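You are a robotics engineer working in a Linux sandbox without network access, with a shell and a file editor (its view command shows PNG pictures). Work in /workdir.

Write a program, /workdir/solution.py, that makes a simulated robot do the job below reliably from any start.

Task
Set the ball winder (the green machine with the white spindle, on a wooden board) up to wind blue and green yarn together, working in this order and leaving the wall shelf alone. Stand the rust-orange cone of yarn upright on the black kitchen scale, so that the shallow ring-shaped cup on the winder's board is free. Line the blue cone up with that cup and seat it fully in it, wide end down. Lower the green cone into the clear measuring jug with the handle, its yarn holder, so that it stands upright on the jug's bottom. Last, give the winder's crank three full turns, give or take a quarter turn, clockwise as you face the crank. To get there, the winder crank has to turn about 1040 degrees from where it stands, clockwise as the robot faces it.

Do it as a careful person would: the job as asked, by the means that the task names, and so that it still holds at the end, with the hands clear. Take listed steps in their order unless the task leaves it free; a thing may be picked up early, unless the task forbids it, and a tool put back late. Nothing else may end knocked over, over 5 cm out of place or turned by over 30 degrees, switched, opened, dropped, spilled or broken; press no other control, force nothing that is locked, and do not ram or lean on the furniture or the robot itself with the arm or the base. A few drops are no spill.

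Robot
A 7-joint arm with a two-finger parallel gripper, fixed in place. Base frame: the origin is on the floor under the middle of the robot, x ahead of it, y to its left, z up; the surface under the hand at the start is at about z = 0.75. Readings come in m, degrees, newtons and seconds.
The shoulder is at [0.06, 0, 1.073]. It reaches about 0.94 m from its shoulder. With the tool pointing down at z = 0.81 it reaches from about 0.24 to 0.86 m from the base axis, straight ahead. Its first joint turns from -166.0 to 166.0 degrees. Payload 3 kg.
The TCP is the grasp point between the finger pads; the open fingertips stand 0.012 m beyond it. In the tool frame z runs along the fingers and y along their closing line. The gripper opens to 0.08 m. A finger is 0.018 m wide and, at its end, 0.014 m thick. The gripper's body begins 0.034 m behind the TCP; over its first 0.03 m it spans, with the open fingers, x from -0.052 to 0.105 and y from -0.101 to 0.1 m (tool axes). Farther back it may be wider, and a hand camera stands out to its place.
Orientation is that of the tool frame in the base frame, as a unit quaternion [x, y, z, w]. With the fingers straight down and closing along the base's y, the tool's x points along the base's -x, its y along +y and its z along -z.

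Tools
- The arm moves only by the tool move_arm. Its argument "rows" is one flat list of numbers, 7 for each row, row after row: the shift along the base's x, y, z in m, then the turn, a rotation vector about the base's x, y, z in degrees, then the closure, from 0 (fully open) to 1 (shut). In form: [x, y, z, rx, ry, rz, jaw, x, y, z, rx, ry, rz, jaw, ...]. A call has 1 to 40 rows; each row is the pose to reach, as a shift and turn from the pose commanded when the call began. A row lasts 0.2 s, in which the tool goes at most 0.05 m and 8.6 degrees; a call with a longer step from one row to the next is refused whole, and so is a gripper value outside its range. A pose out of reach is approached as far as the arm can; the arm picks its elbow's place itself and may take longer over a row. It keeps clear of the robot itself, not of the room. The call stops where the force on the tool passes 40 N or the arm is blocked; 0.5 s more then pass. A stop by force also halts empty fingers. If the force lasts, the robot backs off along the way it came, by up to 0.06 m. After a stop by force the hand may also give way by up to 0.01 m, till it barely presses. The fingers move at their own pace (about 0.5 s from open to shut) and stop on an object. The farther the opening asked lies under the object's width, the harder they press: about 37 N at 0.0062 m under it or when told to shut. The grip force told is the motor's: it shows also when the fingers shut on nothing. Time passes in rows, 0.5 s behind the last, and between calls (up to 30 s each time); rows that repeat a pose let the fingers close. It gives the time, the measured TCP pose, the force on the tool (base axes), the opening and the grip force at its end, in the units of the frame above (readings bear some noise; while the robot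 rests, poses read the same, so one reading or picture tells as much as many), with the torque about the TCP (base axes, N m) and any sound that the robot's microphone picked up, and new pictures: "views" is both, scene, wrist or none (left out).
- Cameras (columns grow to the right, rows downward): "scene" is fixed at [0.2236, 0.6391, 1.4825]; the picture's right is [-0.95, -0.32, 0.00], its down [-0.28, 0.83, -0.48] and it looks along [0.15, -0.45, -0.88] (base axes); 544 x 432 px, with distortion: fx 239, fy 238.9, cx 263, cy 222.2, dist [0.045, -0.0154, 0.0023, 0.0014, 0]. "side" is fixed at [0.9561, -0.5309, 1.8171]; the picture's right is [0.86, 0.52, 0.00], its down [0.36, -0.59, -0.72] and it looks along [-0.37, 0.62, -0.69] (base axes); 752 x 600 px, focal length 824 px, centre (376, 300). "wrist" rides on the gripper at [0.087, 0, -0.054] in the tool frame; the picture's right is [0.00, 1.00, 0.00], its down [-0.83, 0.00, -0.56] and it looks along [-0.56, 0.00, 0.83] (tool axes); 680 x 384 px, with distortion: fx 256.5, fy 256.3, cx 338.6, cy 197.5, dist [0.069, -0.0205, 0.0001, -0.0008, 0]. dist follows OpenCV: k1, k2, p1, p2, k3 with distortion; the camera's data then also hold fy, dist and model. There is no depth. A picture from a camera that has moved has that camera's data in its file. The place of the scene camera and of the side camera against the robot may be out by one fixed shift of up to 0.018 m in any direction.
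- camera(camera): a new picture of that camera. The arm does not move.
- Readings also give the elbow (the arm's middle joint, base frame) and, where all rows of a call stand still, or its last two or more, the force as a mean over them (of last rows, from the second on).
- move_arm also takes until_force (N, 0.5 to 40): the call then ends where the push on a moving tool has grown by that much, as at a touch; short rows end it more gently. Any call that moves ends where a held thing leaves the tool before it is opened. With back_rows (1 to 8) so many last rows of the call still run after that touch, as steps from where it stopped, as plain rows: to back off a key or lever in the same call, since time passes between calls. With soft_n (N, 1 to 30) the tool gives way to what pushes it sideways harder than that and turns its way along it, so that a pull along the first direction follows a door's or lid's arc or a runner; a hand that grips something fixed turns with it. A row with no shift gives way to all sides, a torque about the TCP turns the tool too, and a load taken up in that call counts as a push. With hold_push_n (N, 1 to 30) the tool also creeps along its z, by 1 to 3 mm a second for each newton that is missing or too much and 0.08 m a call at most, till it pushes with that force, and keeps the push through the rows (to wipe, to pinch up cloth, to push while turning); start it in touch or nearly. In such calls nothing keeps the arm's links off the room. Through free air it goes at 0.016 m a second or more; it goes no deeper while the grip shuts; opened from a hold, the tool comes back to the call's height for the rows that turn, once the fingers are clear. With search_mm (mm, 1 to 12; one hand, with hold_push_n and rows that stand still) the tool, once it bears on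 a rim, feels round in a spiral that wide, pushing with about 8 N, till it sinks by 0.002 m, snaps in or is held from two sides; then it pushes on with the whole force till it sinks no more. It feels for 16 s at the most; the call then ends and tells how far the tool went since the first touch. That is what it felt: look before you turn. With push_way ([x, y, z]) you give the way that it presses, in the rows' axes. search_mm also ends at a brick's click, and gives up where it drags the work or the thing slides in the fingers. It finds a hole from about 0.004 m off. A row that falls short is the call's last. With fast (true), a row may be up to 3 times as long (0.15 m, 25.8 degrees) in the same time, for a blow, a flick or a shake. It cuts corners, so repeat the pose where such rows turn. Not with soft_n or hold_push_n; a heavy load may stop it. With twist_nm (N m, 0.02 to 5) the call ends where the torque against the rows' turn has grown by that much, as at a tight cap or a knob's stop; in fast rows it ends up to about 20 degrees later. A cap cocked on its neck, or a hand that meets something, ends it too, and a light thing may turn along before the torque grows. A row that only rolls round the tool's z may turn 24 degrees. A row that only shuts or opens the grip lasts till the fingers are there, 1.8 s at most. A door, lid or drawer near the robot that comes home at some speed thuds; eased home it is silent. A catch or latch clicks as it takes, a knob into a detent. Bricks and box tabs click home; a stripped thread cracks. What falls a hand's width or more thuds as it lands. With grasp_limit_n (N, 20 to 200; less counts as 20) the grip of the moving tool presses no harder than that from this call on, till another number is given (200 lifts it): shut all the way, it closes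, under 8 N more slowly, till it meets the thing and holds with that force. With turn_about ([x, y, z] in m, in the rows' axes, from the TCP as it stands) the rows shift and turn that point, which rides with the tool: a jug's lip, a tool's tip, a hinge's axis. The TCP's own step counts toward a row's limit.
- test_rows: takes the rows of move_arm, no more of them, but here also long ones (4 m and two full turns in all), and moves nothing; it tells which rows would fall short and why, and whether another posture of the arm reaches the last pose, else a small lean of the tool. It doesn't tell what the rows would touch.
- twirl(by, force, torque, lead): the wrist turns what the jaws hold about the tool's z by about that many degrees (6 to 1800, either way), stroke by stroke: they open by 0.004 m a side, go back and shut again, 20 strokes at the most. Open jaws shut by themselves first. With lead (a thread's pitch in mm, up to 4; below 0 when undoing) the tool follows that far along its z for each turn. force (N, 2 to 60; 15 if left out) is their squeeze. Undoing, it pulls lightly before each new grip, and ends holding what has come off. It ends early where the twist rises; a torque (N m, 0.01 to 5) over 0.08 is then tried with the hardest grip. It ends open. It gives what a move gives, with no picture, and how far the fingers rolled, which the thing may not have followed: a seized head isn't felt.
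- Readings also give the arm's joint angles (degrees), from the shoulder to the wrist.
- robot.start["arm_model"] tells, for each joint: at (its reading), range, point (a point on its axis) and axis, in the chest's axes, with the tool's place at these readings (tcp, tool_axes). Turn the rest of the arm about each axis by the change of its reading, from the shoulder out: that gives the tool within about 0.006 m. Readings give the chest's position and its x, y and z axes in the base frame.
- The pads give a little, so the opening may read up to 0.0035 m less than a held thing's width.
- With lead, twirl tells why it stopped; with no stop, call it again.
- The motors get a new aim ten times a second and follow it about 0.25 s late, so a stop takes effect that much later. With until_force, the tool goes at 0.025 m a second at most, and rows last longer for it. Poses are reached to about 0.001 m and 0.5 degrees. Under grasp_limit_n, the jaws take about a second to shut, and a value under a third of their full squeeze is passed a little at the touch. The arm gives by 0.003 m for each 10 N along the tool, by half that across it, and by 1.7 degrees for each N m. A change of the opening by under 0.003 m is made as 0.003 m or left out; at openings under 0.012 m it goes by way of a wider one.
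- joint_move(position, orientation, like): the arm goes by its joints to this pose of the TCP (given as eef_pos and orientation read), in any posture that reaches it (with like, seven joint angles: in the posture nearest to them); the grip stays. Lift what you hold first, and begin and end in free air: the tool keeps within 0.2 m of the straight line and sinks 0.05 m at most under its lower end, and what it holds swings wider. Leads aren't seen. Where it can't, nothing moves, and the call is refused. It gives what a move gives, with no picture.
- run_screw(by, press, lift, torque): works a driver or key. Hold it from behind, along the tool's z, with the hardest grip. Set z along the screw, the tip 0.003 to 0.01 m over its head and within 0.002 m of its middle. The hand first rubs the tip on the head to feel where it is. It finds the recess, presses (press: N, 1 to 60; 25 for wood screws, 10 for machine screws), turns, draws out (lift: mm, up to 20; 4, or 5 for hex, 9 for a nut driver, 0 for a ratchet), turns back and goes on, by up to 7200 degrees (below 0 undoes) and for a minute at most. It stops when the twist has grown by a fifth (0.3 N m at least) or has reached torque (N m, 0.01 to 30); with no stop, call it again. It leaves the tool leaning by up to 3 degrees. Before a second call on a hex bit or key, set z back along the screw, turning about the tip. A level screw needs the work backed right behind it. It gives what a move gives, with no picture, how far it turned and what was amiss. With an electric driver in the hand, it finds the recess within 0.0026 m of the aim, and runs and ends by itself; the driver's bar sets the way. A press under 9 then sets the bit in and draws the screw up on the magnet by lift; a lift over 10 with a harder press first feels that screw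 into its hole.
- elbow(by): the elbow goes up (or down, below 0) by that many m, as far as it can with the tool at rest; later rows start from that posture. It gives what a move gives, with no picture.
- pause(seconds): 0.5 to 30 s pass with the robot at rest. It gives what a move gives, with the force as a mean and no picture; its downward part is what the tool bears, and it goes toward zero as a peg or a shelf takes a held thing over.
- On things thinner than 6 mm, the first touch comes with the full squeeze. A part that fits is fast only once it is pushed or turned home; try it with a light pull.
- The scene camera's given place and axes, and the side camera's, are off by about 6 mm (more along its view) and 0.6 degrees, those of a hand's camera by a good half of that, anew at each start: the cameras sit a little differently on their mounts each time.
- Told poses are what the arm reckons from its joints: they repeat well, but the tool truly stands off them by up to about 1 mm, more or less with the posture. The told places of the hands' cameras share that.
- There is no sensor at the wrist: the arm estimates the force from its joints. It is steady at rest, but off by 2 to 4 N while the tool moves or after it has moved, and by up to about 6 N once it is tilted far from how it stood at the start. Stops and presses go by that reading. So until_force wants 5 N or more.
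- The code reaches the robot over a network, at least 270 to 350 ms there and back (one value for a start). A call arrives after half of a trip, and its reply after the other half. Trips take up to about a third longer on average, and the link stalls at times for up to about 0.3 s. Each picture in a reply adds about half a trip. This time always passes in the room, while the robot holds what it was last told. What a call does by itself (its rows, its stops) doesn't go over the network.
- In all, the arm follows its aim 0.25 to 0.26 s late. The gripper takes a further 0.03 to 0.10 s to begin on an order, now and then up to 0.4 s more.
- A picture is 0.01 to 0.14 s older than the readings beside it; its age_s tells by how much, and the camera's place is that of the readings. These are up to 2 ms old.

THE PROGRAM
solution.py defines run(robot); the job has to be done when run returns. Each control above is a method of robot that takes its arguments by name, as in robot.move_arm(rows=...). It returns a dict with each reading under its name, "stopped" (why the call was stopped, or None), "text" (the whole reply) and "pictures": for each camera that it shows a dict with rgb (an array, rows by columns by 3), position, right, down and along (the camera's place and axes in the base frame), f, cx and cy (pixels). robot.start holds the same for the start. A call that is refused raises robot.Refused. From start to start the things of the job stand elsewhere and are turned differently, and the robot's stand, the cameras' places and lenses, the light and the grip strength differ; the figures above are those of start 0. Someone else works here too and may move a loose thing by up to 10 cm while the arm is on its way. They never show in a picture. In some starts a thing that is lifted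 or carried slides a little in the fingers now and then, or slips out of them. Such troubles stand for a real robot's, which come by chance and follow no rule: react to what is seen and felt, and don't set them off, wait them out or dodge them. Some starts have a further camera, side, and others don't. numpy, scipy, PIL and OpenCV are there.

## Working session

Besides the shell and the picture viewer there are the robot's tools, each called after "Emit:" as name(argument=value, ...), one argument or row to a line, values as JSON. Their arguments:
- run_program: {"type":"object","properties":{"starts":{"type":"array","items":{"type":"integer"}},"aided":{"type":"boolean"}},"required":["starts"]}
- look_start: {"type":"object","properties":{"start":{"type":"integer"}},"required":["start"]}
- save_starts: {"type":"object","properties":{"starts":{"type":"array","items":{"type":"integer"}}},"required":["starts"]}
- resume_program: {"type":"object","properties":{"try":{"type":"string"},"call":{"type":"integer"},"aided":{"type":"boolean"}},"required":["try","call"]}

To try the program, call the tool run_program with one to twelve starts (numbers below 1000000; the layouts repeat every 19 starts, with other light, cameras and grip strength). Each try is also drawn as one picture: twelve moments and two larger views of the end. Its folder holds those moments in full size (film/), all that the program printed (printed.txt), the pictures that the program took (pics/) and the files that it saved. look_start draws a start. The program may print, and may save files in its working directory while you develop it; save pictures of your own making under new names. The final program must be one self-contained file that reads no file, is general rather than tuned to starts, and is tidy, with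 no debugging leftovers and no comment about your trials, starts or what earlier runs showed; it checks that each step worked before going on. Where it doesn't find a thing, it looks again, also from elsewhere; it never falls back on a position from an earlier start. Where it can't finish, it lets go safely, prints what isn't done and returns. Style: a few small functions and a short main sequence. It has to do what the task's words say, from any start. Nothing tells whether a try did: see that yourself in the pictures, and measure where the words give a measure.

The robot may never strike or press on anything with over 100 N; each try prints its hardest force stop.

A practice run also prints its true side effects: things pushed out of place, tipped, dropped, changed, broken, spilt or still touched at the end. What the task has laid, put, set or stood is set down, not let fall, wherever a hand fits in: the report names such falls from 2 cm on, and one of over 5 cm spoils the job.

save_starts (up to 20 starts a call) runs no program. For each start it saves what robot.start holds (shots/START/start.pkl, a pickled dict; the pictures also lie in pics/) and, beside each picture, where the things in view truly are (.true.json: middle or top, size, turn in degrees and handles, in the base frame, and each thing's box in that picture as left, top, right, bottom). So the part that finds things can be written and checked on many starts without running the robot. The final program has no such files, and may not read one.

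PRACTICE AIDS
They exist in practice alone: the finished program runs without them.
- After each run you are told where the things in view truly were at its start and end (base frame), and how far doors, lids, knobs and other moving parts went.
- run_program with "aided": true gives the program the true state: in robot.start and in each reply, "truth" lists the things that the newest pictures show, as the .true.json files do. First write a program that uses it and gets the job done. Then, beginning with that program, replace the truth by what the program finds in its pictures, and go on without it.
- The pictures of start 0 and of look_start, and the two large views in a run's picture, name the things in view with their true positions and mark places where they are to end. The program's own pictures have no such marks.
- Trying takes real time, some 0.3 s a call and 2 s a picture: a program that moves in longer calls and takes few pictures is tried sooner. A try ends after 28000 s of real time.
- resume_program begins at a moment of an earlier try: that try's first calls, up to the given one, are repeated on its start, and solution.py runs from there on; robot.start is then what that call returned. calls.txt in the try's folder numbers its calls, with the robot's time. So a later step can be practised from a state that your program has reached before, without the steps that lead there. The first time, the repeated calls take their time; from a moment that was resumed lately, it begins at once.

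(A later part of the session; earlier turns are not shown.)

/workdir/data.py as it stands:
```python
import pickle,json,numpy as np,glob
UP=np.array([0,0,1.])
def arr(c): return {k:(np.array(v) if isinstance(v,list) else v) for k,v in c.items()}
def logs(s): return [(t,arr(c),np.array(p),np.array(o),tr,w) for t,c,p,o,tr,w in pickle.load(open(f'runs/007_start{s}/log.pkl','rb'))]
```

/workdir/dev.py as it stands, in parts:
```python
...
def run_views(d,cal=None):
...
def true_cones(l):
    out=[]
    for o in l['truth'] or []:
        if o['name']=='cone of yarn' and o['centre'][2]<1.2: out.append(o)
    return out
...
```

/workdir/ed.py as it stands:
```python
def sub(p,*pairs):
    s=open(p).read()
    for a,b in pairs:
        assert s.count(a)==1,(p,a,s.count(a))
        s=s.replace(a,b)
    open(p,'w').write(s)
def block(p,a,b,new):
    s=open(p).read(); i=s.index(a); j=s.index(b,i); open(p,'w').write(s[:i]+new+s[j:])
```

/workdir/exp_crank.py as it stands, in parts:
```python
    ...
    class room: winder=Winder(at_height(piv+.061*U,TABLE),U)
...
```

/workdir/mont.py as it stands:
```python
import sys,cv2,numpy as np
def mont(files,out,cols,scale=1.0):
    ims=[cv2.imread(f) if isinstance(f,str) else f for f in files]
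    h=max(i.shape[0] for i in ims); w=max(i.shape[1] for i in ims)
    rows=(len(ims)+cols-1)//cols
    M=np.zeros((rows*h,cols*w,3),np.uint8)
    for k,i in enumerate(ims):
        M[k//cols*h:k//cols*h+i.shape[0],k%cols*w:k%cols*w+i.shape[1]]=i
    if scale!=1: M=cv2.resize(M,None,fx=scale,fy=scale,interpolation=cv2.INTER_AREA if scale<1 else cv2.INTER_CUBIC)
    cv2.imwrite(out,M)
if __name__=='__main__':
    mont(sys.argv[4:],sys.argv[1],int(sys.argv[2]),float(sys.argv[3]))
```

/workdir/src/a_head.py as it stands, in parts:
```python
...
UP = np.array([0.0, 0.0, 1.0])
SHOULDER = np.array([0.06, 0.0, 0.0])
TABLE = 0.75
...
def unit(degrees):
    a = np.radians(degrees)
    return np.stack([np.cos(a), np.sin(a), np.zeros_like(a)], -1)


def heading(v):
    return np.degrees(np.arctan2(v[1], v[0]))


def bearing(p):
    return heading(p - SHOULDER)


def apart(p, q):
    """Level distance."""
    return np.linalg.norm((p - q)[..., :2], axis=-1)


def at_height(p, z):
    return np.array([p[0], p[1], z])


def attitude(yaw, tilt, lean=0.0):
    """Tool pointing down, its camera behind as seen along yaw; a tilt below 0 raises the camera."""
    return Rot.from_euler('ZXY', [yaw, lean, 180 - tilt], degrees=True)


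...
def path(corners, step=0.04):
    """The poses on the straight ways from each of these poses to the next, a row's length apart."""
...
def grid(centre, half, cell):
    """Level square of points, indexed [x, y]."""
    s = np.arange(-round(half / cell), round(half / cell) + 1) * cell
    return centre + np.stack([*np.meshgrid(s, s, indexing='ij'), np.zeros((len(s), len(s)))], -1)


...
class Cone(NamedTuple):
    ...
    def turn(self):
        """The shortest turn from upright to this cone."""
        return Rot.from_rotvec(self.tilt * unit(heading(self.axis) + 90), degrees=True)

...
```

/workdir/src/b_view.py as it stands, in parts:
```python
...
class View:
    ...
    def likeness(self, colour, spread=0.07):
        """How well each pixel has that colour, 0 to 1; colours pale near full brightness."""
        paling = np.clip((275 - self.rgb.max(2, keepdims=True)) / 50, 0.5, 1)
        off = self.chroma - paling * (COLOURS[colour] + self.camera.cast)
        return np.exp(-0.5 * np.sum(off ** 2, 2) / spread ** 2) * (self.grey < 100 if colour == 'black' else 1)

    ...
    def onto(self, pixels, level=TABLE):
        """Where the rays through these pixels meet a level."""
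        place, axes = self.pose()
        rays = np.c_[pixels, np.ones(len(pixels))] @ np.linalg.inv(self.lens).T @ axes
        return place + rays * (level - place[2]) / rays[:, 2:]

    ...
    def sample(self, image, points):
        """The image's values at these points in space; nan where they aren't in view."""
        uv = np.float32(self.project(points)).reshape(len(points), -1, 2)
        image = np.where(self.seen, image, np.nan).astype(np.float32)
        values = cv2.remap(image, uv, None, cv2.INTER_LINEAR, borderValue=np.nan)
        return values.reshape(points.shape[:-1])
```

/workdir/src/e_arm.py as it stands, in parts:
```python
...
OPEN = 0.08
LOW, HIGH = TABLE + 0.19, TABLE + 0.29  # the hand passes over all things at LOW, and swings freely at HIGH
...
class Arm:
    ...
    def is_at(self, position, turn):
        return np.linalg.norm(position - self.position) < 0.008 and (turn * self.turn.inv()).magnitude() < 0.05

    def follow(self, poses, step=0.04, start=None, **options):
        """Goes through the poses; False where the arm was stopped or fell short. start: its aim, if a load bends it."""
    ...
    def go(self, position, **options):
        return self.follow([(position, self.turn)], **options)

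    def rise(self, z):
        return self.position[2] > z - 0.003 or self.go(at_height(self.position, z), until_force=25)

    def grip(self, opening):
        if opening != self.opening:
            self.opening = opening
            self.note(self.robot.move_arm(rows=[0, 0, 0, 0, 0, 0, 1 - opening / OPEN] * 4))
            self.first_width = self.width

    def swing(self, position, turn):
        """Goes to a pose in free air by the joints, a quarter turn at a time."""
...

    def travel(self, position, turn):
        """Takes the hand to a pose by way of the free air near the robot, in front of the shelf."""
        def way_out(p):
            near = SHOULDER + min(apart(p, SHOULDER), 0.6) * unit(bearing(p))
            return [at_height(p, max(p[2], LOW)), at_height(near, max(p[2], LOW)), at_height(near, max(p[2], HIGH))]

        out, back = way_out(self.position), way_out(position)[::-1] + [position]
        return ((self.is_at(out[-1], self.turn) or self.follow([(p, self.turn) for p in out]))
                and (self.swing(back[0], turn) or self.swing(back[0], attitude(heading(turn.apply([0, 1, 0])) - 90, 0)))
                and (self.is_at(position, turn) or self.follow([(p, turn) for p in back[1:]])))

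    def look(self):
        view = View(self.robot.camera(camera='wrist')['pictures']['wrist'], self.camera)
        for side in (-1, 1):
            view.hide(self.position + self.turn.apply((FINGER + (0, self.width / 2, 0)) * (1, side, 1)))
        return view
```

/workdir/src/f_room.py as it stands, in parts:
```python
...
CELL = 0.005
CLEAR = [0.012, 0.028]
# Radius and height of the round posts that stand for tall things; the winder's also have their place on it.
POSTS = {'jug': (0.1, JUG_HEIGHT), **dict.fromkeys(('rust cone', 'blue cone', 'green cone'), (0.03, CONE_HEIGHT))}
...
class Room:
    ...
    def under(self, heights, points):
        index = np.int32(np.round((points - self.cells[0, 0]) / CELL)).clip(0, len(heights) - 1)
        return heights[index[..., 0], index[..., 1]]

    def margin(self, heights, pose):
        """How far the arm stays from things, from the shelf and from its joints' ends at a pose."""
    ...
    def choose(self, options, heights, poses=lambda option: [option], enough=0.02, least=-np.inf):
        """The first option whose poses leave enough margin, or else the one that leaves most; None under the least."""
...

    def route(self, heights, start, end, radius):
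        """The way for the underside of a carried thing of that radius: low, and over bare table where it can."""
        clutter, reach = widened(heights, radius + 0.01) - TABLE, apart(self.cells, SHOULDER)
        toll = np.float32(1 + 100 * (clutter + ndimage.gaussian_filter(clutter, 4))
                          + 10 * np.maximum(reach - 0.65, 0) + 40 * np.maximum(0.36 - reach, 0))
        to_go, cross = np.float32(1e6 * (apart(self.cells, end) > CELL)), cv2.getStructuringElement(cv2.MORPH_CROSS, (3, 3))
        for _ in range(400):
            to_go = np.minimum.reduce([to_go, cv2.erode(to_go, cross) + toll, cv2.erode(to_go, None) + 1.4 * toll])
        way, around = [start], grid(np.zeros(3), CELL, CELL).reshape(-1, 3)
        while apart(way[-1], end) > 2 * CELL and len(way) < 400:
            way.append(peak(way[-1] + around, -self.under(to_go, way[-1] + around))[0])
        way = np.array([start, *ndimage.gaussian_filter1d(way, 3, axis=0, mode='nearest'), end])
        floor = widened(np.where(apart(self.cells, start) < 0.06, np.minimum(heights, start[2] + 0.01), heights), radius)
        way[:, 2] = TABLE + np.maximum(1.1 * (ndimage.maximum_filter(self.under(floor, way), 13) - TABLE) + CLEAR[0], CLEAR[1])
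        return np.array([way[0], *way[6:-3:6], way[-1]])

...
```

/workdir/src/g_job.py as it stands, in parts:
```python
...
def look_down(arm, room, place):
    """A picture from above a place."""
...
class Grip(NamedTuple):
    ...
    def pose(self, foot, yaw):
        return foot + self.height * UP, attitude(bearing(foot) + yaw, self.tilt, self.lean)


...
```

```bash
cd /workdir && cat src/g_job.py src/z_log.py
```

```text
# ---------------------------------------------------------------- looking for things

class Thing(NamedTuple):
    """spot gives its likely places in views of the whole table, find its exact place near a guess."""
    name: str
    spot: Callable
    find: Callable


SCALE = Thing('scale', spot_pan, find_pan)
MEASURING_JUG = Thing('jug', spot_jug, find_jug)
WINDER_CUP = Thing('cup', lambda views: [w.cup for w in [find_winder(views)] if w], find_cup)
CONES = {colour: Thing(f'{colour} cone', partial(spot_cone, colour=colour), partial(find_cone, colour=colour))
         for colour in ('rust', 'blue', 'green')}


def yaws(best, step=10):
    """The yaws that the hand can take, those nearest to the best one first."""
    return sorted(range(-90, 201, step), key=lambda yaw: abs(yaw - best))


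def place_of(found):
    return found.foot if isinstance(found, Cone) else found


def spotted(thing, views, find=None):
    """A thing's place in views of the whole table, or None."""
    found = ((find or thing.find)(views, guess) for guess in thing.spot(views))
    return next((place_of(f) for f in found if f is not None), None)


def sweep(arm, ways, radius, height, yaw, tilt):
    """Pictures from an arc round the robot."""
    poses = [(at_height(SHOULDER + radius * unit(way), height), attitude(way + yaw, tilt)) for way in ways]
    return [arm.look() for pose in poses if arm.travel(*pose)]


def overview(arm, middle, again):
    """Pictures of the whole table; each further time from other places, and wider."""
    ways = middle + np.arange(-70 - 17 * again, 71 + 35 * again, 35)
    return sweep(arm, ways[np.abs(ways) < 155], 0.32 + 0.05 * again, TABLE + 0.4 - 0.03 * again, 0, -8)


def survey(arm):
    """Finds all things of the job and maps the table."""
    middle, views = bearing(arm.position), []
    for again in range(3):
        views += overview(arm, middle, again)
        arm.camera.balance(views)
        winder, pan = find_winder(views), spotted(SCALE, views)
        ends = [middle + 30 if pan is None else bearing(pan), bearing(winder.spindle) if winder else middle - 30]
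        views += sweep(arm, np.linspace(*ends, 3), 0.55, TABLE + 0.32 - 0.015 * again, 180, -45)
        arm.camera.calibrate(views)
        winder = find_winder(views)
        places = {thing.name: spotted(thing, views) for thing in (SCALE, MEASURING_JUG)}
        for colour in ('blue', 'green'):
            places[f'{colour} cone'] = spotted(CONES[colour], views, partial(find_standing, colour=colour, reach=0.03))
        missing = [name for name, place in {'winder': winder, **places}.items() if place is None]
        if not missing:
            return Room(arm.chain, views, winder, {**places, 'cup': winder.cup, 'rust cone': winder.cup})
    raise Unfinished('not found: ' + ', '.join(missing))


def move_to(arm, room, pose):
    """Takes the empty hand straight to a like pose where that way is free, else round by the robot."""
    heights, way = room.heights(), path([arm.pose, pose])[1:]
    alike = (pose[1] * arm.turn.inv()).magnitude() < 0.8 and abs(arm.joints[2]) < 0.7
    if alike and all(p[2] > LOW - 0.05 and room.margin(heights, (p, turn)) > 0.012 for p, turn in way):
        return arm.follow([pose]) or arm.travel(*pose)
    return arm.travel(*pose)


def look_down(arm, room, place):
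    """A picture from above a place."""
    turns = [attitude(bearing(place) + yaw, tilt) for yaw in yaws(twist(*arm.pose), 45) for tilt in (-34, -22)]
    poses = [(at_height(place - turn.apply(CAMERA + 0.3 * GAZE), z), turn)
             for turn in turns for z in (LOW + 0.07, LOW + 0.04, LOW + 0.01)]
    arm.grip(OPEN)
    move_to(arm, room, room.choose(poses, room.heights(), enough=0.015))
    return arm.look()


def seek(arm, room, thing):
    """Looks for a thing from up to three sides: where it was last seen, then wherever it may be."""
    guesses, sweeps = [room.places[thing.name]], 0
    for _ in range(8):
        if not guesses:
            guesses, sweeps = list(thing.spot(overview(arm, bearing(room.places[thing.name]), sweeps % 2))), sweeps + 1
            continue
        guess, views = guesses.pop(0), []
        for aside in (0, 0.12 * unit(bearing(guess) + 120), 0.12 * unit(bearing(guess) - 120)):
            views.append(look_down(arm, room, guess + aside))
            found = thing.find(views, guess)
            if found is not None and apart(place_of(found), guess) < 0.08:
                room.places[thing.name] = place_of(found)
                return found
            if found is not None:
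                guesses.insert(0, place_of(found))
                break
    raise Unfinished(f'the {thing.name} is not to be seen')


# ---------------------------------------------------------------- moving a cone

class Grip(NamedTuple):
    """How a cone is held: how far above its foot, and how the tool is tilted and leaned."""
    height: float
    tilt: float
    lean: float = 0

    def pose(self, foot, yaw):
        return foot + self.height * UP, attitude(bearing(foot) + yaw, self.tilt, self.lean)


class Move(NamedTuple):
    """A cone, where it goes, and how."""
    colour: str
    target: Thing
    tolerance: float  # how far from the target's middle it may stand
    grip: Grip
    yaw: float = 180
    opening: float = OPEN  # as far as the fingers may open there

    @property
    def cone(self):
        return CONES[self.colour]


# For a cone that lies: first the grips with which it can be stood up again.
LYING_GRIPS = ([Grip(0.092, tilt) for tilt in (-70, -80, 55, 65, -55, -90)],
               [Grip(height, tilt) for height in (0.085, 0.06) for tilt in (65, 80, 100, 120, 135, -80, -100, -120)])


def slanted_grip(room):
    """The grip with which the hand best reaches the cup, over the winder and under the shelf."""
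    options = itertools.product([Grip(0.092, tilt) for tilt in (-33, -36, -39, -30, -42)], range(130, 201, 10))
    return room.choose(options, room.heights('rust cone'),
                       lambda o: [o[0].pose(room.winder.cup + z * UP, o[1]) for z in (0, 0.06)], enough=0.015)[0]


def approach(place, turn):
    """The poses by which the open fingers come down on both sides of a place."""
    closing = turn.apply([0, 1, 0])
    above = place + 0.06 * (UP - closing * closing[2])
    return [(at_height(above, max(above[2], LOW - 0.04)), turn), (above, turn), (place, turn)]


def choose_grasp(room, move, cone):
    """A grip and the hand's pose for it. A lying cone may be taken askew, from one side and by the fingertips."""
    def grasp(grip, yaw, skew=0, roll=0):
        turn = spin(skew) * cone.turn * attitude(yaw + roll, grip.tilt)
        return grip, (cone.point(grip.height) - turn.apply(0.0003 * abs(roll) * UP), turn)

    if cone.tilt < 35:
        options = [grasp(move.grip, bearing(cone.foot) + yaw) for yaw in yaws(move.yaw)]
    else:
        options = [grasp(grip, heading(cone.axis) + 180 * (grip.tilt < 0), skew, roll) for grips in LYING_GRIPS
                   for skew in (0, 12, -12, 25, -25) for roll in (0, 10, -10, 20, -20, 30, -30) for grip in grips]
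    return room.choose(options, room.heights(move.cone.name), lambda option: approach(*option[1])[::-1],
                       enough=0.02 if cone.tilt < 35 else 0.006, least=-0.012) or (None, None)


def pick(arm, room, move, cone):
    """Closes the hand on a cone, looking on the way down that it is still there. The grip, or None."""
    def still_there():
        return cone.tilt > 0 or find_standing([arm.look()], cone.foot, move.colour, 0.009)

    grip, pose = choose_grasp(room, move, cone)
    if grip and move_to(arm, room, approach(*pose)[0]):
        arm.grip(move.opening if apart(cone.foot, room.places[move.target.name]) < move.tolerance else OPEN)
        if still_there():
            arm.follow(approach(*pose)[1:], until_force=8)
            if arm.is_at(*pose) and still_there():
                arm.grip(0)
    return grip if arm.holding else None


def carry(arm, room, heights, grip, place, yaw, radius=0.045):
    """Carries the held cone low over the table to above a place, and brings the hand to that yaw there."""
    way = room.route(heights, arm.position - grip.height * UP, place, radius) + arm.slid * UP
    options = [[[grip.pose(foot + lift * UP, middle + change) for change in range(-45, 46, 15)] for lift in np.arange(6) * 0.02]
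               for foot, middle in zip(way, np.linspace(twist(*arm.pose), yaw, len(way)))]
    poses = room.thread(heights, options)
    return bool(poses) and arm.follow(poses + [(poses[-1][0], grip.pose(place, yaw)[1])], step=0.045)


def set_down(arm, move, place):
    """Lowers the held cone till it touches, and lets go if that was near the place's own level."""
    goal = place + move.grip.height * UP
    touched = not arm.follow([(at_height(goal, arm.position[2]), arm.turn), (goal - 0.025 * UP, arm.turn)], until_force=6)
    if not (touched and arm.holding and arm.position[2] < goal[2] + arm.slid + 0.013):
        return False
    arm.grip(move.opening)
    arm.go(arm.position + 0.06 * UP, until_force=10)
    return True


def deliver(arm, room, move):
    """Brings the held cone to its target, which is looked at once more before the cone goes down."""
    grip, name = move.grip, move.target.name
    for _ in range(3):
        place = room.places[name]
        yaw = room.choose(yaws(move.yaw), room.heights(move.cone.name, name),
                          lambda yaw: [grip.pose(place + z * UP, yaw) for z in (0, 0.04)])
        if arm.holding and carry(arm, room, room.heights(move.cone.name), grip, place, yaw):
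            view = arm.look()
            view.hide(Cone(arm.position - grip.height * UP).rims())
            seen = move.target.find([view], place)
            if seen is None:
                return False
            room.places[name] = seen
            if apart(seen, place) < 0.03 and set_down(arm, move, seen):
                return True
    return False


def let_go(arm):
    """Lowers what the hand holds till it rests, opens and rises."""
    if arm.holding:
        arm.go(at_height(arm.position, TABLE + 0.02), until_force=6)
        arm.grip(OPEN)
    arm.rise(LOW)


def put_aside(arm, room, move, grip):
    """Takes the held cone to the bare table and stands it there, or lays it down where the arm can't do that."""
    def ending(option):
        last, place, yaw = option
        top = at_height(place, max(TABLE + 0.12, room.under(clutter, place) + 0.05))
        return path([(top, held.pose(place, yaw)[1]), (top, last.pose(place, yaw)[1]), last.pose(place, yaw)])

    _, lean, pitch = arm.turn.as_euler('ZXY', degrees=True)
    held, radius = (grip, 0.045) if grip == move.grip else (Grip(0.04, 180 - pitch, lean), 0.1)
    heights, side = room.heights(move.cone.name), np.sign(grip.tilt)
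    clutter, places = widened(heights, radius), room.bare_places(heights, arm.position)
    stand = itertools.product([grip, Grip(grip.height, grip.tilt - 15 * side)], places, yaws(twist(*arm.pose), 30))
    lay = [(Grip(0.04, grip.tilt - 96 * side), place, yaw) for yaw in yaws(90 - 90 * side, 30) for place in places]
    option = room.choose(stand, heights, lambda o: ending(o)[::-1], 0.01, least=0.003) or room.choose(lay, heights, ending, 0.01)
    if carry(arm, room, heights, held, *option[1:], radius):
        arm.follow(ending(option)[:-1])
    let_go(arm)


def move_cone(arm, room, move):
    """Sets a cone down on its target and sees that it stands there; starts over where that fails."""
    placed = False
    for _ in range(14):
        target, cone = seek(arm, room, move.target), seek(arm, room, move.cone)
        if placed and cone.tilt < 3.5 and apart(cone.foot, target) < move.tolerance and abs(cone.foot[2] - target[2]) < 0.006:
            return
        grip = pick(arm, room, move, cone)
        placed = grip == move.grip and deliver(arm, room, move)
        if arm.holding:
            put_aside(arm, room, move, grip)
        if grip:
            room.places[move.cone.name] = room.places[move.target.name] if placed else at_height(arm.position, TABLE)
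        arm.rise(LOW)
    raise Unfinished(f'the {move.cone.name} would not stand in its place')


# ---------------------------------------------------------------- the crank

CRANK_TURN, STROKE = 1060, 45


def see_crank(arm, room):
    """The crank's angle, as seen from both sides of it."""
    views = []
    for back, left in ((-0.12, 0.08), (-0.12, -0.08), (-0.07, 0), (-0.17, 0)):
        views.append(look_down(arm, room, room.winder.point(back, left)))
        spindle, _ = locate(views, room.winder.spindle, SPINDLE, 0.004)
        winder = Winder(spindle, unit(heading(room.places['cup'] - spindle)))
        angle = find_knob(views, winder) if len(views) > 1 else None
        if angle is not None:
            room.winder = winder
            return angle
    raise Unfinished('the crank is not to be seen')


def on_knob(winder, angle, middle):
    """The hand's pose at an angle of a stroke. The knob rolls between the pads, and the hand rolls a little too."""
    rock = 8 * (angle - middle) / STROKE
    lean = np.radians(13 + rock)
    roll = -KNOB_RADIUS * np.radians(angle - middle - rock) * np.clip(2 * np.sin(np.radians(middle)), -1, 1)
    place = winder.knob(angle) - 0.007 * winder.along + (0.003 + roll) * winder.offset(0, -np.sin(lean), np.cos(lean))
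    return at_height(place, max(place[2], TABLE + 0.027)), attitude(heading(winder.along), 20, 13 + rock)


def wind(arm, room, angle, goal):
    """Turns the crank in short strokes with a fresh grip for each; returns the angle that it surely reached."""
    ends = np.linspace(angle, goal, int(np.ceil((goal - angle) / STROKE)) + 1)
    place, turn = on_knob(room.winder, angle, ends[:2].mean())
    arm.grip(0.03)
    if move_to(arm, room, (at_height(place, LOW), turn)) and arm.follow([(place, turn)], until_force=8):
        for first, last in zip(ends, ends[1:]):
            stroke = [on_knob(room.winder, a, (first + last) / 2) for a in np.linspace(first, last, 5)]
            arm.opening = 0.0135
            if not arm.follow(stroke[:1] + stroke, until_force=25) or arm.width < 0.0145:
                break
            angle, arm.opening = last, 0.026
            if not arm.follow([stroke[-1], on_knob(room.winder, last, 1.5 * last - 0.5 * first)], start=stroke[-1], until_force=25):
                break
    arm.grip(0.03)
    arm.rise(LOW)
    return angle


def turn_crank(arm, room):
    """Winds on till the pictures confirm the whole turn."""
    angle = see_crank(arm, room)
    goal = angle + CRANK_TURN
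    for _ in range(8):
        reached = wind(arm, room, angle, goal)
        angle = reached + (see_crank(arm, room) - reached + 180) % 360 - 180
        if angle > goal - 25:
            return
    raise Unfinished(f'the crank is {goal - angle:.0f} degrees short')


# ---------------------------------------------------------------- the job

STEPS = {
    'rust cone onto the scale': lambda arm, room: move_cone(arm, room, Move('rust', SCALE, 0.04, slanted_grip(room))),
    'blue cone into the cup': lambda arm, room: move_cone(arm, room, Move('blue', WINDER_CUP, 0.011, slanted_grip(room))),
    'green cone into the jug': lambda arm, room: move_cone(arm, room, Move('green', MEASURING_JUG, 0.014, Grip(0.101, 0), 0, 0.055)),
    'three turns of the crank': turn_crank,
}


def run(robot):
    arm, left = Arm(robot), list(STEPS)
    try:
        room = survey(arm)
        for name, step in STEPS.items():
            step(arm, room)
            left.remove(name)
            print('done:', name)
    except (Unfinished, robot.Refused) as trouble:
        let_go(arm)
        print(f'stopped, {trouble}; not done:', '; '.join(left))

# ---- practice logging
import pickle, time
class Spy:
    def __init__(s, robot):
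        s.r=robot; s.start=robot.start; s.Refused=robot.Refused; s.pics=[]; s.last=robot.start; s.f=open('log.txt','w'); s.n=0; s.tag=''; s.S={}; s.truth(robot.start)
    def say(s,*a): print(*a,file=s.f,flush=True)
    def truth(s,r):
        for o in r.get('truth') or []:
            k=o['name']; p=np.array(o.get('centre',o.get('top',[0,0,0])))
            if k in('lock of wool','dye jug','winder spindle') or p[2]>1.2: continue
            if k=='cone of yarn':
                s.say('      cone',p,'tilt',o['tilt'],'yaw',o['yaw'],'rel',((p-np.array(s.last['eef_pos']))*1000).round()); continue
            if k=='winder crank': s.say('      crank',o['now']); continue
            if k in s.S and np.linalg.norm(s.S[k]-p)>0.002: s.say('      MOVED',k,s.S[k],'->',p)
            s.S[k]=p
    def __getattr__(s,name):
        def call(**kw):
            s.n+=1
            try: r=getattr(s.r,name)(**kw)
            except s.Refused as e:
                s.say(s.n,name,'REFUSED',e); raise
            who=[f.function for f in inspect.stack()[1:8] if f.function not in('follow','go','call','run','real_run','look') and f.function[0] not in '_<'][:3]
            if name=='camera':
                s.pics.append(dict(n=s.n,who=who,pic=r['pictures'][kw['camera']],p=s.last['eef_pos'],q=s.last['orientation'],w=s.last['gripper_width'],truth=r.get('truth'),tag=s.tag))
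                s.say(s.n,'PIC',len(s.pics)-1,*who); s.truth(r)
            else:
                s.last=r; p=np.array(r['eef_pos']); R=Rot.from_quat(r['orientation']); e=R.as_euler('ZXY',degrees=True)
                s.say(s.n,f"t{r['clock']:.0f}",name[:5],len(kw.get('rows',[]))//7,'/'.join(who),p.round(3).tolist(),f"r{apart(p,SHOULDER):.2f} tw{twist(p,R):.0f} ti{(360-e[2])%360-180:.0f}",'w',r['gripper_width'],'F',r['wrist_force'],'q',np.round(r['joint angles']).astype(int).tolist(),(r['stopped'] or '')[:80], ' '.join(l for l in r['text'].split('\n') if 'sound' in l or 'short' in l)[:150])
            return r
        return call
    def save(s): pickle.dump(s.pics,open('log.pkl','wb'))
import inspect
real_run=run
def run(robot):
    global SPY
    SPY=Spy(robot); t=time.process_time()
    try: real_run(SPY)
    finally:
        SPY.save(); print('calls',SPY.n,'pics',len(SPY.pics),'clock',SPY.last['clock'],'cpu',round(time.process_time()-t))
def DEBUG(*a):
    SPY.say('        .',a[0],*[round(float(x),2) for x in a[1:]]) if a[0]!='margin' or a[1]<9.99 or inspect.stack()[2].function not in('<listcomp>','carry') else None
```

```bash
cd /workdir && ls; ls tries 2>/dev/null | tail -20; d=$(ls -d */021_start9 2>/dev/null); echo $d; ls $d; cat $d/printed.txt | tail; cat dev.py; cat exp_loop.py; cat rl.py; cat c30.py
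```

```text
build.sh
c1.py
c10.py
c11.py
c12.py
c13.py
c14.py
c15.py
c16.py
c17.py
c18.py
c19.py
c2.py
c20.py
c21.py
c22.py
c23.py
c24.py
c25.py
c26.py
c27.py
c28.py
c29.py
c3.py
c30.py
c31.py
c32.py
c33.py
c34.py
c4.py
c5.py
c6.py
c7.py
c8.py
c9.py
cam.py
collect.py
data.py
dev.py
ed.py
exp_crank.py
exp_loop.py
exp_slip.py
kin.py
lg.sh
lib0.py
lib1.py
mont.py
pics
rl.py
rs.py
runs
shots
show.sh
solution.py
src
start0
t1.py
t2.py
t3.py
t4.py
t5.py
t6.py
t7.py
tab.py
v
runs/021_start9
calls.txt
film
film.png
log.pkl
log.txt
mount.npy
pics
printed.txt
solution.py
loop done
calls 997 pics 321 clock 2135.6 cpu 219
import numpy as np,cv2,pickle,json,glob,sys,time
for f in sorted(glob.glob('/workdir/src/[a-y]_*.py')): exec(compile(open(f).read(),f,'exec'))
from data import logs
from mont import mont
def truth(i):
    t=json.load(open(f'shots/{i%19}/pics/000_scene.true.json'))['things']
    cones=[np.array(o['centre'])-0.059*UP for o in t if o['name']=='cone of yarn']
    g=lambda n,k:np.array([o[k] for o in t if o['name']==n][0])
    cup=g('cone cup of the ball winder','top'); piv=g('winder crank','pivot'); U=np.array(g('winder crank','axis')); U/=np.linalg.norm(U)
    return dict(rust=cones[0],blue=cones[1],green=cones[2],cup=cup,piv=piv,U=U,V=np.cross(UP,U),jug=g('dye jug','top'),pan=g('kitchen scale pan','top'),jugyaw=g('dye jug','yaw'))
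def bgr(v): return np.uint8(np.clip(v.rgb,0,255))[:,:,::-1].copy()
def g8(x,lo,hi): return cv2.cvtColor(np.uint8(np.clip((np.nan_to_num(x,nan=lo)-lo)/(hi-lo),0,1)*255),cv2.COLOR_GRAY2BGR)
np.set_printoptions(suppress=True,linewidth=200,precision=3,legacy='1.25')
import warnings,os; warnings.simplefilter('ignore')
def mkview(l,cam):
    v=View(l['pic'],cam); R=Rot.from_quat(l['q'])
    for side in(-1,1): v.hide(np.array(l['p'])+R.apply((FINGER+(0,l['w']/2,0))*(1,side,1)))
    return v
class Lazy:
    def __init__(s,L,cam): s.L,s.cam=L,cam
    def __len__(s): return len(s.L)
    def __getitem__(s,k): return [mkview(l,s.cam) for l in s.L[k]] if isinstance(k,slice) else mkview(s.L[k],s.cam)
def run_views(d,cal=None):
    cam=Camera(); L=pickle.load(open(f'runs/{d}/log.pkl','rb'))
    if d[:3]=='007':
        L=[dict(tag=t,pic=c,p=p,q=o,truth=tr,w=w) for t,c,p,o,tr,w in L]; cal=9
    cal=cal or (sum("survey" in l["who"] for l in L[:9]) if "who" in L[0] else 8) or 8
    V=Lazy(L,cam); cam.balance(V[:cal-3])
    f=f'runs/{d}/mount.npy'
    if not os.path.exists(f): cam.calibrate(V[:cal]); np.save(f,cam.mount)
    cam.mount=np.load(f)
    return V,L
def true_cones(l):
    out=[]
    for o in l['truth'] or []:
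        if o['name']=='cone of yarn' and o['centre'][2]<1.2: out.append(o)
    return out
SETS=['009_start16']+[f'010_start{s}' for s in(25,28,30,13,14,17,21)]
num=lambda d:int(d.split('start')[1])
def ortho(v,P): return np.uint8(np.nan_to_num(np.dstack([v.sample(v.rgb[...,i],P) for i in(2,1,0)])))

def DEBUG(*a): print(a[0],*[round(float(x),2) for x in a[1:]],end=' | ')

def run(robot):
    arm=Arm(robot); room=survey(arm); g=slanted_grip(room); rng=np.random.default_rng(int(room.places['jug'][0]*1e4))
    for k in range(NLOOP):
        CLEAR[:]=CLEARS[k//2%len(CLEARS)]
        SPY.say(f'#### move {k} clear {CLEAR}')
        m=Move('rust',SCALE,.04,g) if k%2==0 else Move('rust',WINDER_CUP,.011,g)
        try: move_cone(arm,room,m)
        except Unfinished as e:
            let_go(arm); print('FAILED at move',k,e); return
    print('loop done')
NLOOP=24; CLEARS=[(.012,.028),(.045,.055)]
# per-move summary of a loop run
import sys,re,glob,numpy as np
from dev import truth,num,UP
for d in sorted(glob.glob(f'/workdir/runs/{sys.argv[1]}_*')):
    S=truth(num(d)); uv=lambda p:f'({(p-S["piv"])@S["U"]*100:.0f},{(p-S["piv"])@S["V"]*100:.0f})'
    print('==',d.split('/')[-1],open(d+'/printed.txt').read().strip().replace('\n',' | '))
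    for part in open(d+'/log.txt').read().split('#### ')[1:]:
        L=part.split('\n'); ev=[]; want=False; w0=0
        for l in L[1:]:
            m=re.match(r'(\d+) t\d+ (\w+) (\d+) (\S+) \[(.*?)\] r(\S+) tw(\S+) ti(\S+) w (\S+) F .*? q \[.*?\] (.*)',l)
            if m:
                p=np.array(eval(m[5])); w=float(m[9]); f=m[4]
                if f.startswith('grip/pick') and w<.075:
                    w0=w
                    if p[2]<.82: ev.append(f'{m[1]}:lypick w{w*1000:.0f}')
                    elif w<.05 or w>.056: ev.append(f'{m[1]}:pick w{w*1000:.0f}')
                elif 'left the tool' in m[10]: ev.append(f'{m[1]}:LOST {f[:9]} r{re.search(r"row (.[0-9]*)",m[10])[1]}/{m[3]}@{uv(p)}'); want=True
                elif ('stopped' in m[10] and not re.match('set_down|let_go',f)) or 'out of reach' in m[10]: ev.append(f'{m[1]}:{f[:12]} '+('OOR' if 'reach' in m[10] else m[10][18:34]))
                elif re.match('carry|put_aside|set_down',f) and w0-w>.002: ev.append(f'{m[1]}:slid{(w0-w)*1000:.0f}'); w0=w; want=True
                if f.startswith('grip/let_go'): ev.append(f'aside@{uv(p)}'); want=True
            m=re.match(r' +cone \[(.*?)\] tilt (\d+)',l)
            if m and want:
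                c=np.array(m[1].split(),float)
                if all(np.linalg.norm(c[:2]-S[k][:2])>.004 for k in('blue','green')): ev.append(f'->T{m[2]}@{uv(c)}'); want=False
            if 'MOVED' in l: ev.append(re.sub(' +',' ',l)[:28])
        if ev: print('  ',L[0].replace('move ','').replace('clear ',''),*ev)
from c27 import *
for G in (0,3,6,10):
  dev.GRAV=G
  for d,k,col in (('014_start17',17,'rust'),('015_start17',12,'rust'),('016_start10',13,'blue'),('014_start17',12,'rust')):
    V,L=run_views(d); o=[o for o in true_cones(L[k]) if o['tilt']>10][0]
    c=find_fallen(V[k:k+(3 if o['tilt']>50 else 2)],at_height(o['centre'],TABLE),col)
    print(G,d,'err',((c.point(.059)-o['centre'])*1000).round(),'tilt',round(c.tilt),o['tilt'],o['centre'][2])
for d in sorted(os.path.basename(p) for p in glob.glob('runs/01[2-7]_*')):
    out=[]
    for views,o,col,k in groups(d):
        if col=='rust': continue
        z=o['centre'][2]-.059; z=.754 if abs(z-.754)<.001 else .766 if z>.76 else TABLE
        c=find_standing(views,at_height(o['centre'],z),col,.03)
        out.append(f'{col[0]}{k}z{o["centre"][2]*1000-809:.0f}'+(f'T{o["tilt"]}' if o['tilt'] else '')+f':{find_lean(views,c,col).tilt:.1f}')
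    print(d,*out)
```

```bash
cd /workdir && cp -r src src_bak1 && python3 - <<'E'
from ed import *
sub('src/f_room.py',("CLEAR = [0.012, 0.028]\n","CLEARANCE = 0.047  # under a carried cone: a short fall, but one that takes it clear of the fingers\n"),
("        way[:, 2] = TABLE + np.maximum(1.1 * (ndimage.maximum_filter(self.under(floor, way), 13) - TABLE) + CLEAR[0], CLEAR[1])\n",
 "        way[:, 2] = ndimage.maximum_filter(self.under(floor, way), 13) + CLEARANCE\n"),
("    def route(self,",'''    def way_out(self, heights, place, turn):
        """The poses from above a place to the free air near the robot, as high as the shelf allows."""
        near = SHOULDER + min(apart(place, SHOULDER), 0.6) * unit(bearing(place))
        ways = [[(at_height(p, max(place[2], z)), turn) for p, z in ((place, level), (near, level), (near, HIGH))]
                for level in LOW - 0.015 * np.arange(4)]
        return self.choose(ways, heights, lambda way: path(way[:2]), enough=0.012)

    def route(self,'''))
block('src/e_arm.py',"    def rise(self, z):","    def grip(self","")
block('src/e_arm.py',"    def travel(self","    def look(self",'''    def release(self, opening):
        self.grip(opening)
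        self.go(self.position + 0.06 * UP, until_force=10)

''')
sub('src/g_job.py',("if arm.travel(*pose)]","if arm.swing(*pose)]"))
block('src/g_job.py',"def move_to(","def look_down(",'''def withdraw(arm, room):
    way = room.way_out(room.heights(), *arm.pose)
    return arm.is_at(*way[-1]) or arm.follow(way)


def move_to(arm, room, pose):
    """Takes the empty hand up and straight to a like pose where that way is free, else round by the robot."""
    heights = room.heights()
    way_in = room.way_out(heights, *pose)[::-1] + [pose]
    direct = [room.way_out(heights, *arm.pose)[0], *way_in[-2:]]
    alike = (pose[1] * arm.turn.inv()).magnitude() < 0.8 and abs(arm.joints[2]) < 0.7
    if alike and all(room.margin(heights, p) > 0.012 for p in path(direct)[1:]) and arm.follow(direct):
        return True
    upright = way_in[0][0], attitude(heading(pose[1].apply([0, 1, 0])) - 90, 0)
    return withdraw(arm, room) and (arm.swing(*way_in[0]) or arm.swing(*upright)) and arm.follow(way_in[1:])


''')
sub('src/g_job.py',("""    arm.grip(OPEN)
    move_to(arm, room, room.choose(poses, room.heights(), enough=0.015))
""","""    move_to(arm, room, room.choose(poses, room.heights(), enough=0.015))
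    arm.grip(OPEN)
"""),
("""        if not guesses:
            guesses, sweeps""","""        if not guesses:
            withdraw(arm, room)
            guesses, sweeps"""),
("""    arm.grip(move.opening)
    arm.go(arm.position + 0.06 * UP, until_force=10)
    return True""","""    arm.release(move.opening)
    return True"""),
("""        arm.grip(OPEN)
    arm.rise(LOW)
""","""        arm.release(OPEN)
"""),
("""at_height(arm.position, TABLE)
        arm.rise(LOW)
""","""at_height(arm.position, TABLE)
"""),
("""    arm.grip(0.03)
    arm.rise(LOW)
    return angle""","""    arm.grip(0.03)
    return angle"""))
E
grep -n "rise\|travel" src/*.py; cat c27.py; cat c34.py
```

```text
src/g_job.py:227:    """Lowers what the hand holds till it rests, opens and rises."""
from dev import *
import dev
dev.DEBUG=lambda *a:None
def groups(d):
    V,L=run_views(d); k=0
    while k<len(L)-1:
        if L[k]['who'][0]=='look_down' and L[k+1]['who'][0]=='look_down' and 'see_crank' not in L[k]['who']:
            g=V[k].onto(np.array([[338,197.]]))[0]
            o=[o for o in true_cones(L[k]) if apart(np.array(o['centre']),g)<.06 and o['tilt']<35]
            if o and .1<apart(V[k].told[0],V[k+1].told[0])<.16:
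                c=np.array(o[0]['centre'])
                col=max(('rust','blue','green'),key=lambda col:np.nanmean(V[k].sample(V[k].likeness(col),grid(c+.03*UP,.015,.003))))
                yield V[k:k+2],o[0],col,k; k+=1
        k+=1
def lean_fit(views,cone,colour,mode):
    top=cone.point(TUBE[0][0])
    def shape(x):
        axis=Rot.from_rotvec([-x[1],x[0],0]).apply(UP); return Cone(top-TUBE[0][0]*axis+CONE_RADIUS*np.hypot(*x)*UP,axis)
    if mode==0:
        yarn=[np.clip(6*v.likeness(colour)*v.roughness()-1,-1,1)*v.seen for v in views]
    else:
        yarn=[np.clip(3*v.likeness(colour,.09)-1,-1,1)*v.seen for v in views]
    f=lambda x:-sum(np.vdot(i,v.outline(shape(x).rims())) for v,i in zip(views,yarn))
    r=optimize.minimize(f,np.zeros(2),method='Nelder-Mead',options={'initial_simplex':[[0,0],[.1,0],[0,.1]],'maxfev':80})
    return shape(r.x)
if __name__=='__main__':
  for d in sorted(os.path.basename(p) for p in glob.glob('runs/01[2-9]_*')):
    out=[]
    for views,o,col,k in groups(d):
        c=find_cone(views,at_height(o['centre'],TABLE),col)
        if c is None: out.append(f'{col[0]}{k} none t{o["tilt"]}'); continue
        out.append(f'{col[0]}{k}z{o["centre"][2]*1000-809:.0f}'+(f'T{o["tilt"]}' if o['tilt'] else '')+':'+'/'.join(f'{lean_fit(views,c,col,m).tilt:.0f}' for m in (0,1)))
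    print(d,*out)
from dev import *
import dev
dev.DEBUG=lambda *a:None
R={}
for d in sorted(os.path.basename(p) for p in glob.glob('runs/01[2-7]_*')+glob.glob('runs/020_*')):
    if num(d) in R: continue
    V,L=run_views(d); S=truth(num(d)); w=Winder(at_height(S['piv']+.061*S['U'],TABLE),S['U'])
    ks=[k for k,l in enumerate(L) if l['who'][0]=='look_down'][1:3]; Y=[];W=[]
    for v in V[ks[0]:ks[1]+1]:
        c=Cone(S['cup']); o=v.outline(c.rims()); m=cv2.erode(o,np.ones((5,5)))&(1-v.outline(np.r_[c.ring(.118,.016),c.ring(.1,.016)]))&v.seen
        b=v.outline(np.array([w.point(a,b,.016) for a in(.085,.21) for b in(-.04,.055)]))&(1-cv2.dilate(o,np.ones((7,7))))&v.seen
        f=np.dstack([v.chroma-v.camera.cast,v.rgb.max(2)]); Y.append(f[m>0]); W.append(f[b>0])
    Y,W=np.concatenate(Y),np.concatenate(W); R[num(d)]=Y,W
    s=lambda a:np.percentile(a[:,1]-.4*a[:,0],[10,50,90]).round(2)
    print(num(d),'yarn',np.median(Y,0).round(2),s(Y),'wood',np.median(W,0).round(2),s(W))
Y=np.concatenate([r[0] for r in R.values()]); W=np.concatenate([r[1] for r in R.values()])
for a in (0,.2,.4,.6,.8,1):
    print(a,min((round(np.mean(Y[:,1]-a*Y[:,0]<t)+np.mean(W[:,1]-a*W[:,0]>t),3),round(t,3)) for t in np.arange(-.4,.2,.005)))
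```

```bash
cd /workdir && cat > c35.py <<'E'
# list look groups with tilted cones in all runs
from dev import *
import dev
dev.DEBUG=lambda *a:None
out=[]
for d in sorted(os.path.basename(p) for p in glob.glob('runs/01[2-9]_*')+glob.glob('runs/02*')):
    if not os.path.exists(f'runs/{d}/log.pkl'): continue
    try: V,L=run_views(d)
    except Exception as e: print(d,'skip',repr(e)[:50]); continue
    k=0
    while k<len(L)-1:
        if L[k]['who'][0]=='look_down' and 'see_crank' not in L[k]['who']:
            g=V[k].onto(np.array([[338,197.]]))[0]
            o=[o for o in true_cones(L[k]) if apart(np.array(o['centre']),g)<.14 and o['tilt']>2]
            n=1
            while n<3 and k+n<len(L) and L[k+n]['who'][0]=='look_down' and .08<apart(V[k+n].onto(np.array([[338,197.]]))[0],g)<.16: n+=1
            if o and n>1:
                c=np.array(o[0]['centre'])
                col=max(('rust','blue','green'),key=lambda col:np.nanmean(V[k].sample(V[k].likeness(col),grid(c+.02*UP,.015,.003))))
                print(d,k,n,col,o[0]['centre'],o[0]['tilt'],o[0]['yaw'],g.round(3)); out.append(dict(d=d,k=k,L=L[k:k+n],col=col,o=o[0],g=g,cast=V.cam.cast,mount=V.cam.mount)); k+=n-1
        k+=1
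pickle.dump(out,open('tilted.pkl','wb'))
E
python3 c35.py
```

```text
013_start1 31 3 blue [0.378, -0.421, 0.779] 96 80.0 [ 0.327 -0.409  0.75 ]
013_start1 35 3 blue [0.385, -0.425, 0.779] 96 79.0 [ 0.416 -0.434  0.75 ]
013_start1 38 3 blue [0.385, -0.425, 0.779] 96 79.0 [ 0.334 -0.413  0.75 ]
014_start17 12 2 rust [0.658, 0.64, 0.829] 15 -45.0 [0.63  0.633 0.75 ]
014_start17 17 3 rust [0.581, 0.711, 0.779] 96 -172.0 [0.626 0.638 0.75 ]
014_start17 21 3 rust [0.581, 0.711, 0.779] 96 -172.0 [0.622 0.673 0.75 ]
014_start17 25 3 rust [0.581, 0.711, 0.779] 96 -172.0 [0.62  0.674 0.75 ]
014_start17 29 3 rust [0.581, 0.711, 0.779] 96 -172.0 [0.621 0.672 0.75 ]
014_start17 33 3 rust [0.581, 0.711, 0.779] 96 -172.0 [0.618 0.673 0.75 ]
014_start17 37 3 rust [0.581, 0.711, 0.779] 96 -172.0 [0.62  0.671 0.75 ]
015_start17 12 3 rust [0.589, 0.713, 0.783] 101 -47.0 [0.59  0.624 0.75 ]
015_start17 16 3 rust [0.589, 0.713, 0.783] 101 -47.0 [0.546 0.678 0.75 ]
015_start17 20 3 rust [0.589, 0.713, 0.783] 101 -47.0 [0.544 0.681 0.75 ]
015_start17 24 3 rust [0.589, 0.713, 0.783] 101 -47.0 [0.546 0.681 0.75 ]
015_start17 28 3 rust [0.589, 0.713, 0.783] 101 -47.0 [0.546 0.679 0.75 ]
015_start17 32 3 rust [0.589, 0.713, 0.783] 101 -47.0 [0.544 0.68  0.75 ]
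015_start17 36 3 rust [0.589, 0.713, 0.783] 101 -47.0 [0.545 0.68  0.75 ]
016_start10 13 3 blue [0.477, -0.271, 0.779] 96 -5.0 [ 0.495 -0.3    0.75 ]
017_start2 23 2 blue [0.783, 0.108, 0.815] 12 16.0 [0.781 0.093 0.75 ]
017_start2 29 2 blue [0.936, -0.086, 0.828] 6 11.0 [ 0.932 -0.082  0.75 ]
020_start4 30 2 blue [0.78, 0.462, 0.829] 7 132.0 [0.785 0.459 0.75 ]
020_start9 22 3 blue [0.644, -0.027, 0.779] 96 -93.0 [0.595 0.083 0.75 ]
020_start9 26 3 blue [0.164, 0.499, 0.779] 96 -155.0 [0.172 0.507 0.75 ]
020_start9 30 3 blue [0.169, 0.472, 0.779] 96 -9.0 [0.173 0.506 0.75 ]
020_start9 33 3 blue [0.169, 0.472, 0.779] 96 -9.0 [0.155 0.418 0.75 ]
020_start9 37 3 blue [0.18, 0.42, 0.779] 96 -13.0 [0.187 0.457 0.75 ]
020_start9 40 3 blue [0.18, 0.42, 0.779] 96 -13.0 [0.163 0.367 0.75 ]
020_start9 44 3 blue [0.18, 0.42, 0.779] 96 -13.0 [0.187 0.458 0.75 ]
020_start9 47 3 blue [0.18, 0.42, 0.779] 96 -13.0 [0.162 0.367 0.75 ]
020_start9 51 3 blue [0.181, 0.421, 0.779] 96 -11.0 [0.188 0.456 0.75 ]
020_start9 54 3 blue [0.181, 0.421, 0.779] 96 -11.0 [0.166 0.367 0.75 ]
020_start9 58 3 blue [0.18, 0.421, 0.779] 96 -12.0 [0.186 0.457 0.75 ]
020_start9 61 3 blue [0.18, 0.421, 0.779] 96 -12.0 [0.164 0.367 0.75 ]
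021_start10 231 3 rust [0.658, 0.159, 0.818] 20 -58.0 [0.637 0.147 0.75 ]
021_start14 14 3 rust [0.364, -0.811, 0.83] 9 -148.0 [ 0.383 -0.721  0.75 ]
021_start14 114 2 rust [0.468, -0.318, 0.817] 18 -141.0 [ 0.4   -0.283  0.75 ]
021_start14 198 3 rust [0.356, -0.817, 0.799] 101 177.0 [ 0.356 -0.819  0.75 ]
021_start14 209 3 rust [0.356, -0.817, 0.799] 101 177.0 [ 0.345 -0.79   0.75 ]
021_start14 212 3 rust [0.356, -0.817, 0.799] 101 177.0 [ 0.339 -0.739  0.75 ]
021_start14 215 3 rust [0.356, -0.817, 0.799] 101 177.0 [ 0.339 -0.841  0.75 ]
021_start14 219 3 rust [0.356, -0.817, 0.799] 101 177.0 [ 0.351 -0.852  0.75 ]
021_start14 223 3 rust [0.356, -0.817, 0.799] 101 177.0 [ 0.352 -0.851  0.75 ]
021_start14 226 3 rust [0.356, -0.817, 0.799] 101 177.0 [ 0.361 -0.761  0.75 ]
021_start14 232 3 rust [0.356, -0.817, 0.799] 101 177.0 [ 0.328 -0.789  0.75 ]
021_start14 240 3 rust [0.356, -0.817, 0.799] 101 177.0 [ 0.346 -0.789  0.75 ]
021_start14 243 3 rust [0.356, -0.817, 0.799] 101 177.0 [ 0.334 -0.739  0.75 ]
021_start14 246 3 rust [0.356, -0.817, 0.799] 101 177.0 [ 0.332 -0.691  0.75 ]
021_start17 209 2 rust [0.709, 0.606, 0.829] 7 -125.0 [0.72  0.607 0.75 ]
021_start17 212 2 rust [0.709, 0.606, 0.829] 7 -125.0 [0.717 0.607 0.75 ]
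021_start9 31 3 rust [0.691, 0.383, 0.818] 20 -74.0 [0.626 0.401 0.75 ]
021_start9 37 3 rust [0.691, 0.383, 0.818] 20 -74.0 [0.689 0.375 0.75 ]
021_start9 41 3 rust [0.691, 0.383, 0.818] 20 -74.0 [0.688 0.375 0.75 ]
021_start9 45 3 rust [0.691, 0.383, 0.818] 20 -74.0 [0.687 0.376 0.75 ]
021_start9 49 3 rust [0.691, 0.383, 0.818] 20 -74.0 [0.688 0.376 0.75 ]
021_start9 53 3 rust [0.691, 0.383, 0.818] 20 -73.0 [0.676 0.374 0.75 ]
021_start9 57 3 rust [0.691, 0.383, 0.818] 20 -73.0 [0.675 0.375 0.75 ]
021_start9 62 3 rust [0.691, 0.383, 0.818] 20 -73.0 [0.675 0.375 0.75 ]
021_start9 66 3 rust [0.691, 0.383, 0.818] 19 -73.0 [0.677 0.375 0.75 ]
021_start9 71 3 rust [0.691, 0.383, 0.818] 19 -73.0 [0.675 0.375 0.75 ]
021_start9 75 2 rust [0.691, 0.384, 0.817] 19 -73.0 [0.676 0.375 0.75 ]
021_start9 80 2 rust [0.689, 0.375, 0.816] 14 -67.0 [0.628 0.402 0.75 ]
021_start9 116 3 rust [0.183, 0.46, 0.779] 96 -79.0 [0.188 0.472 0.75 ]
```

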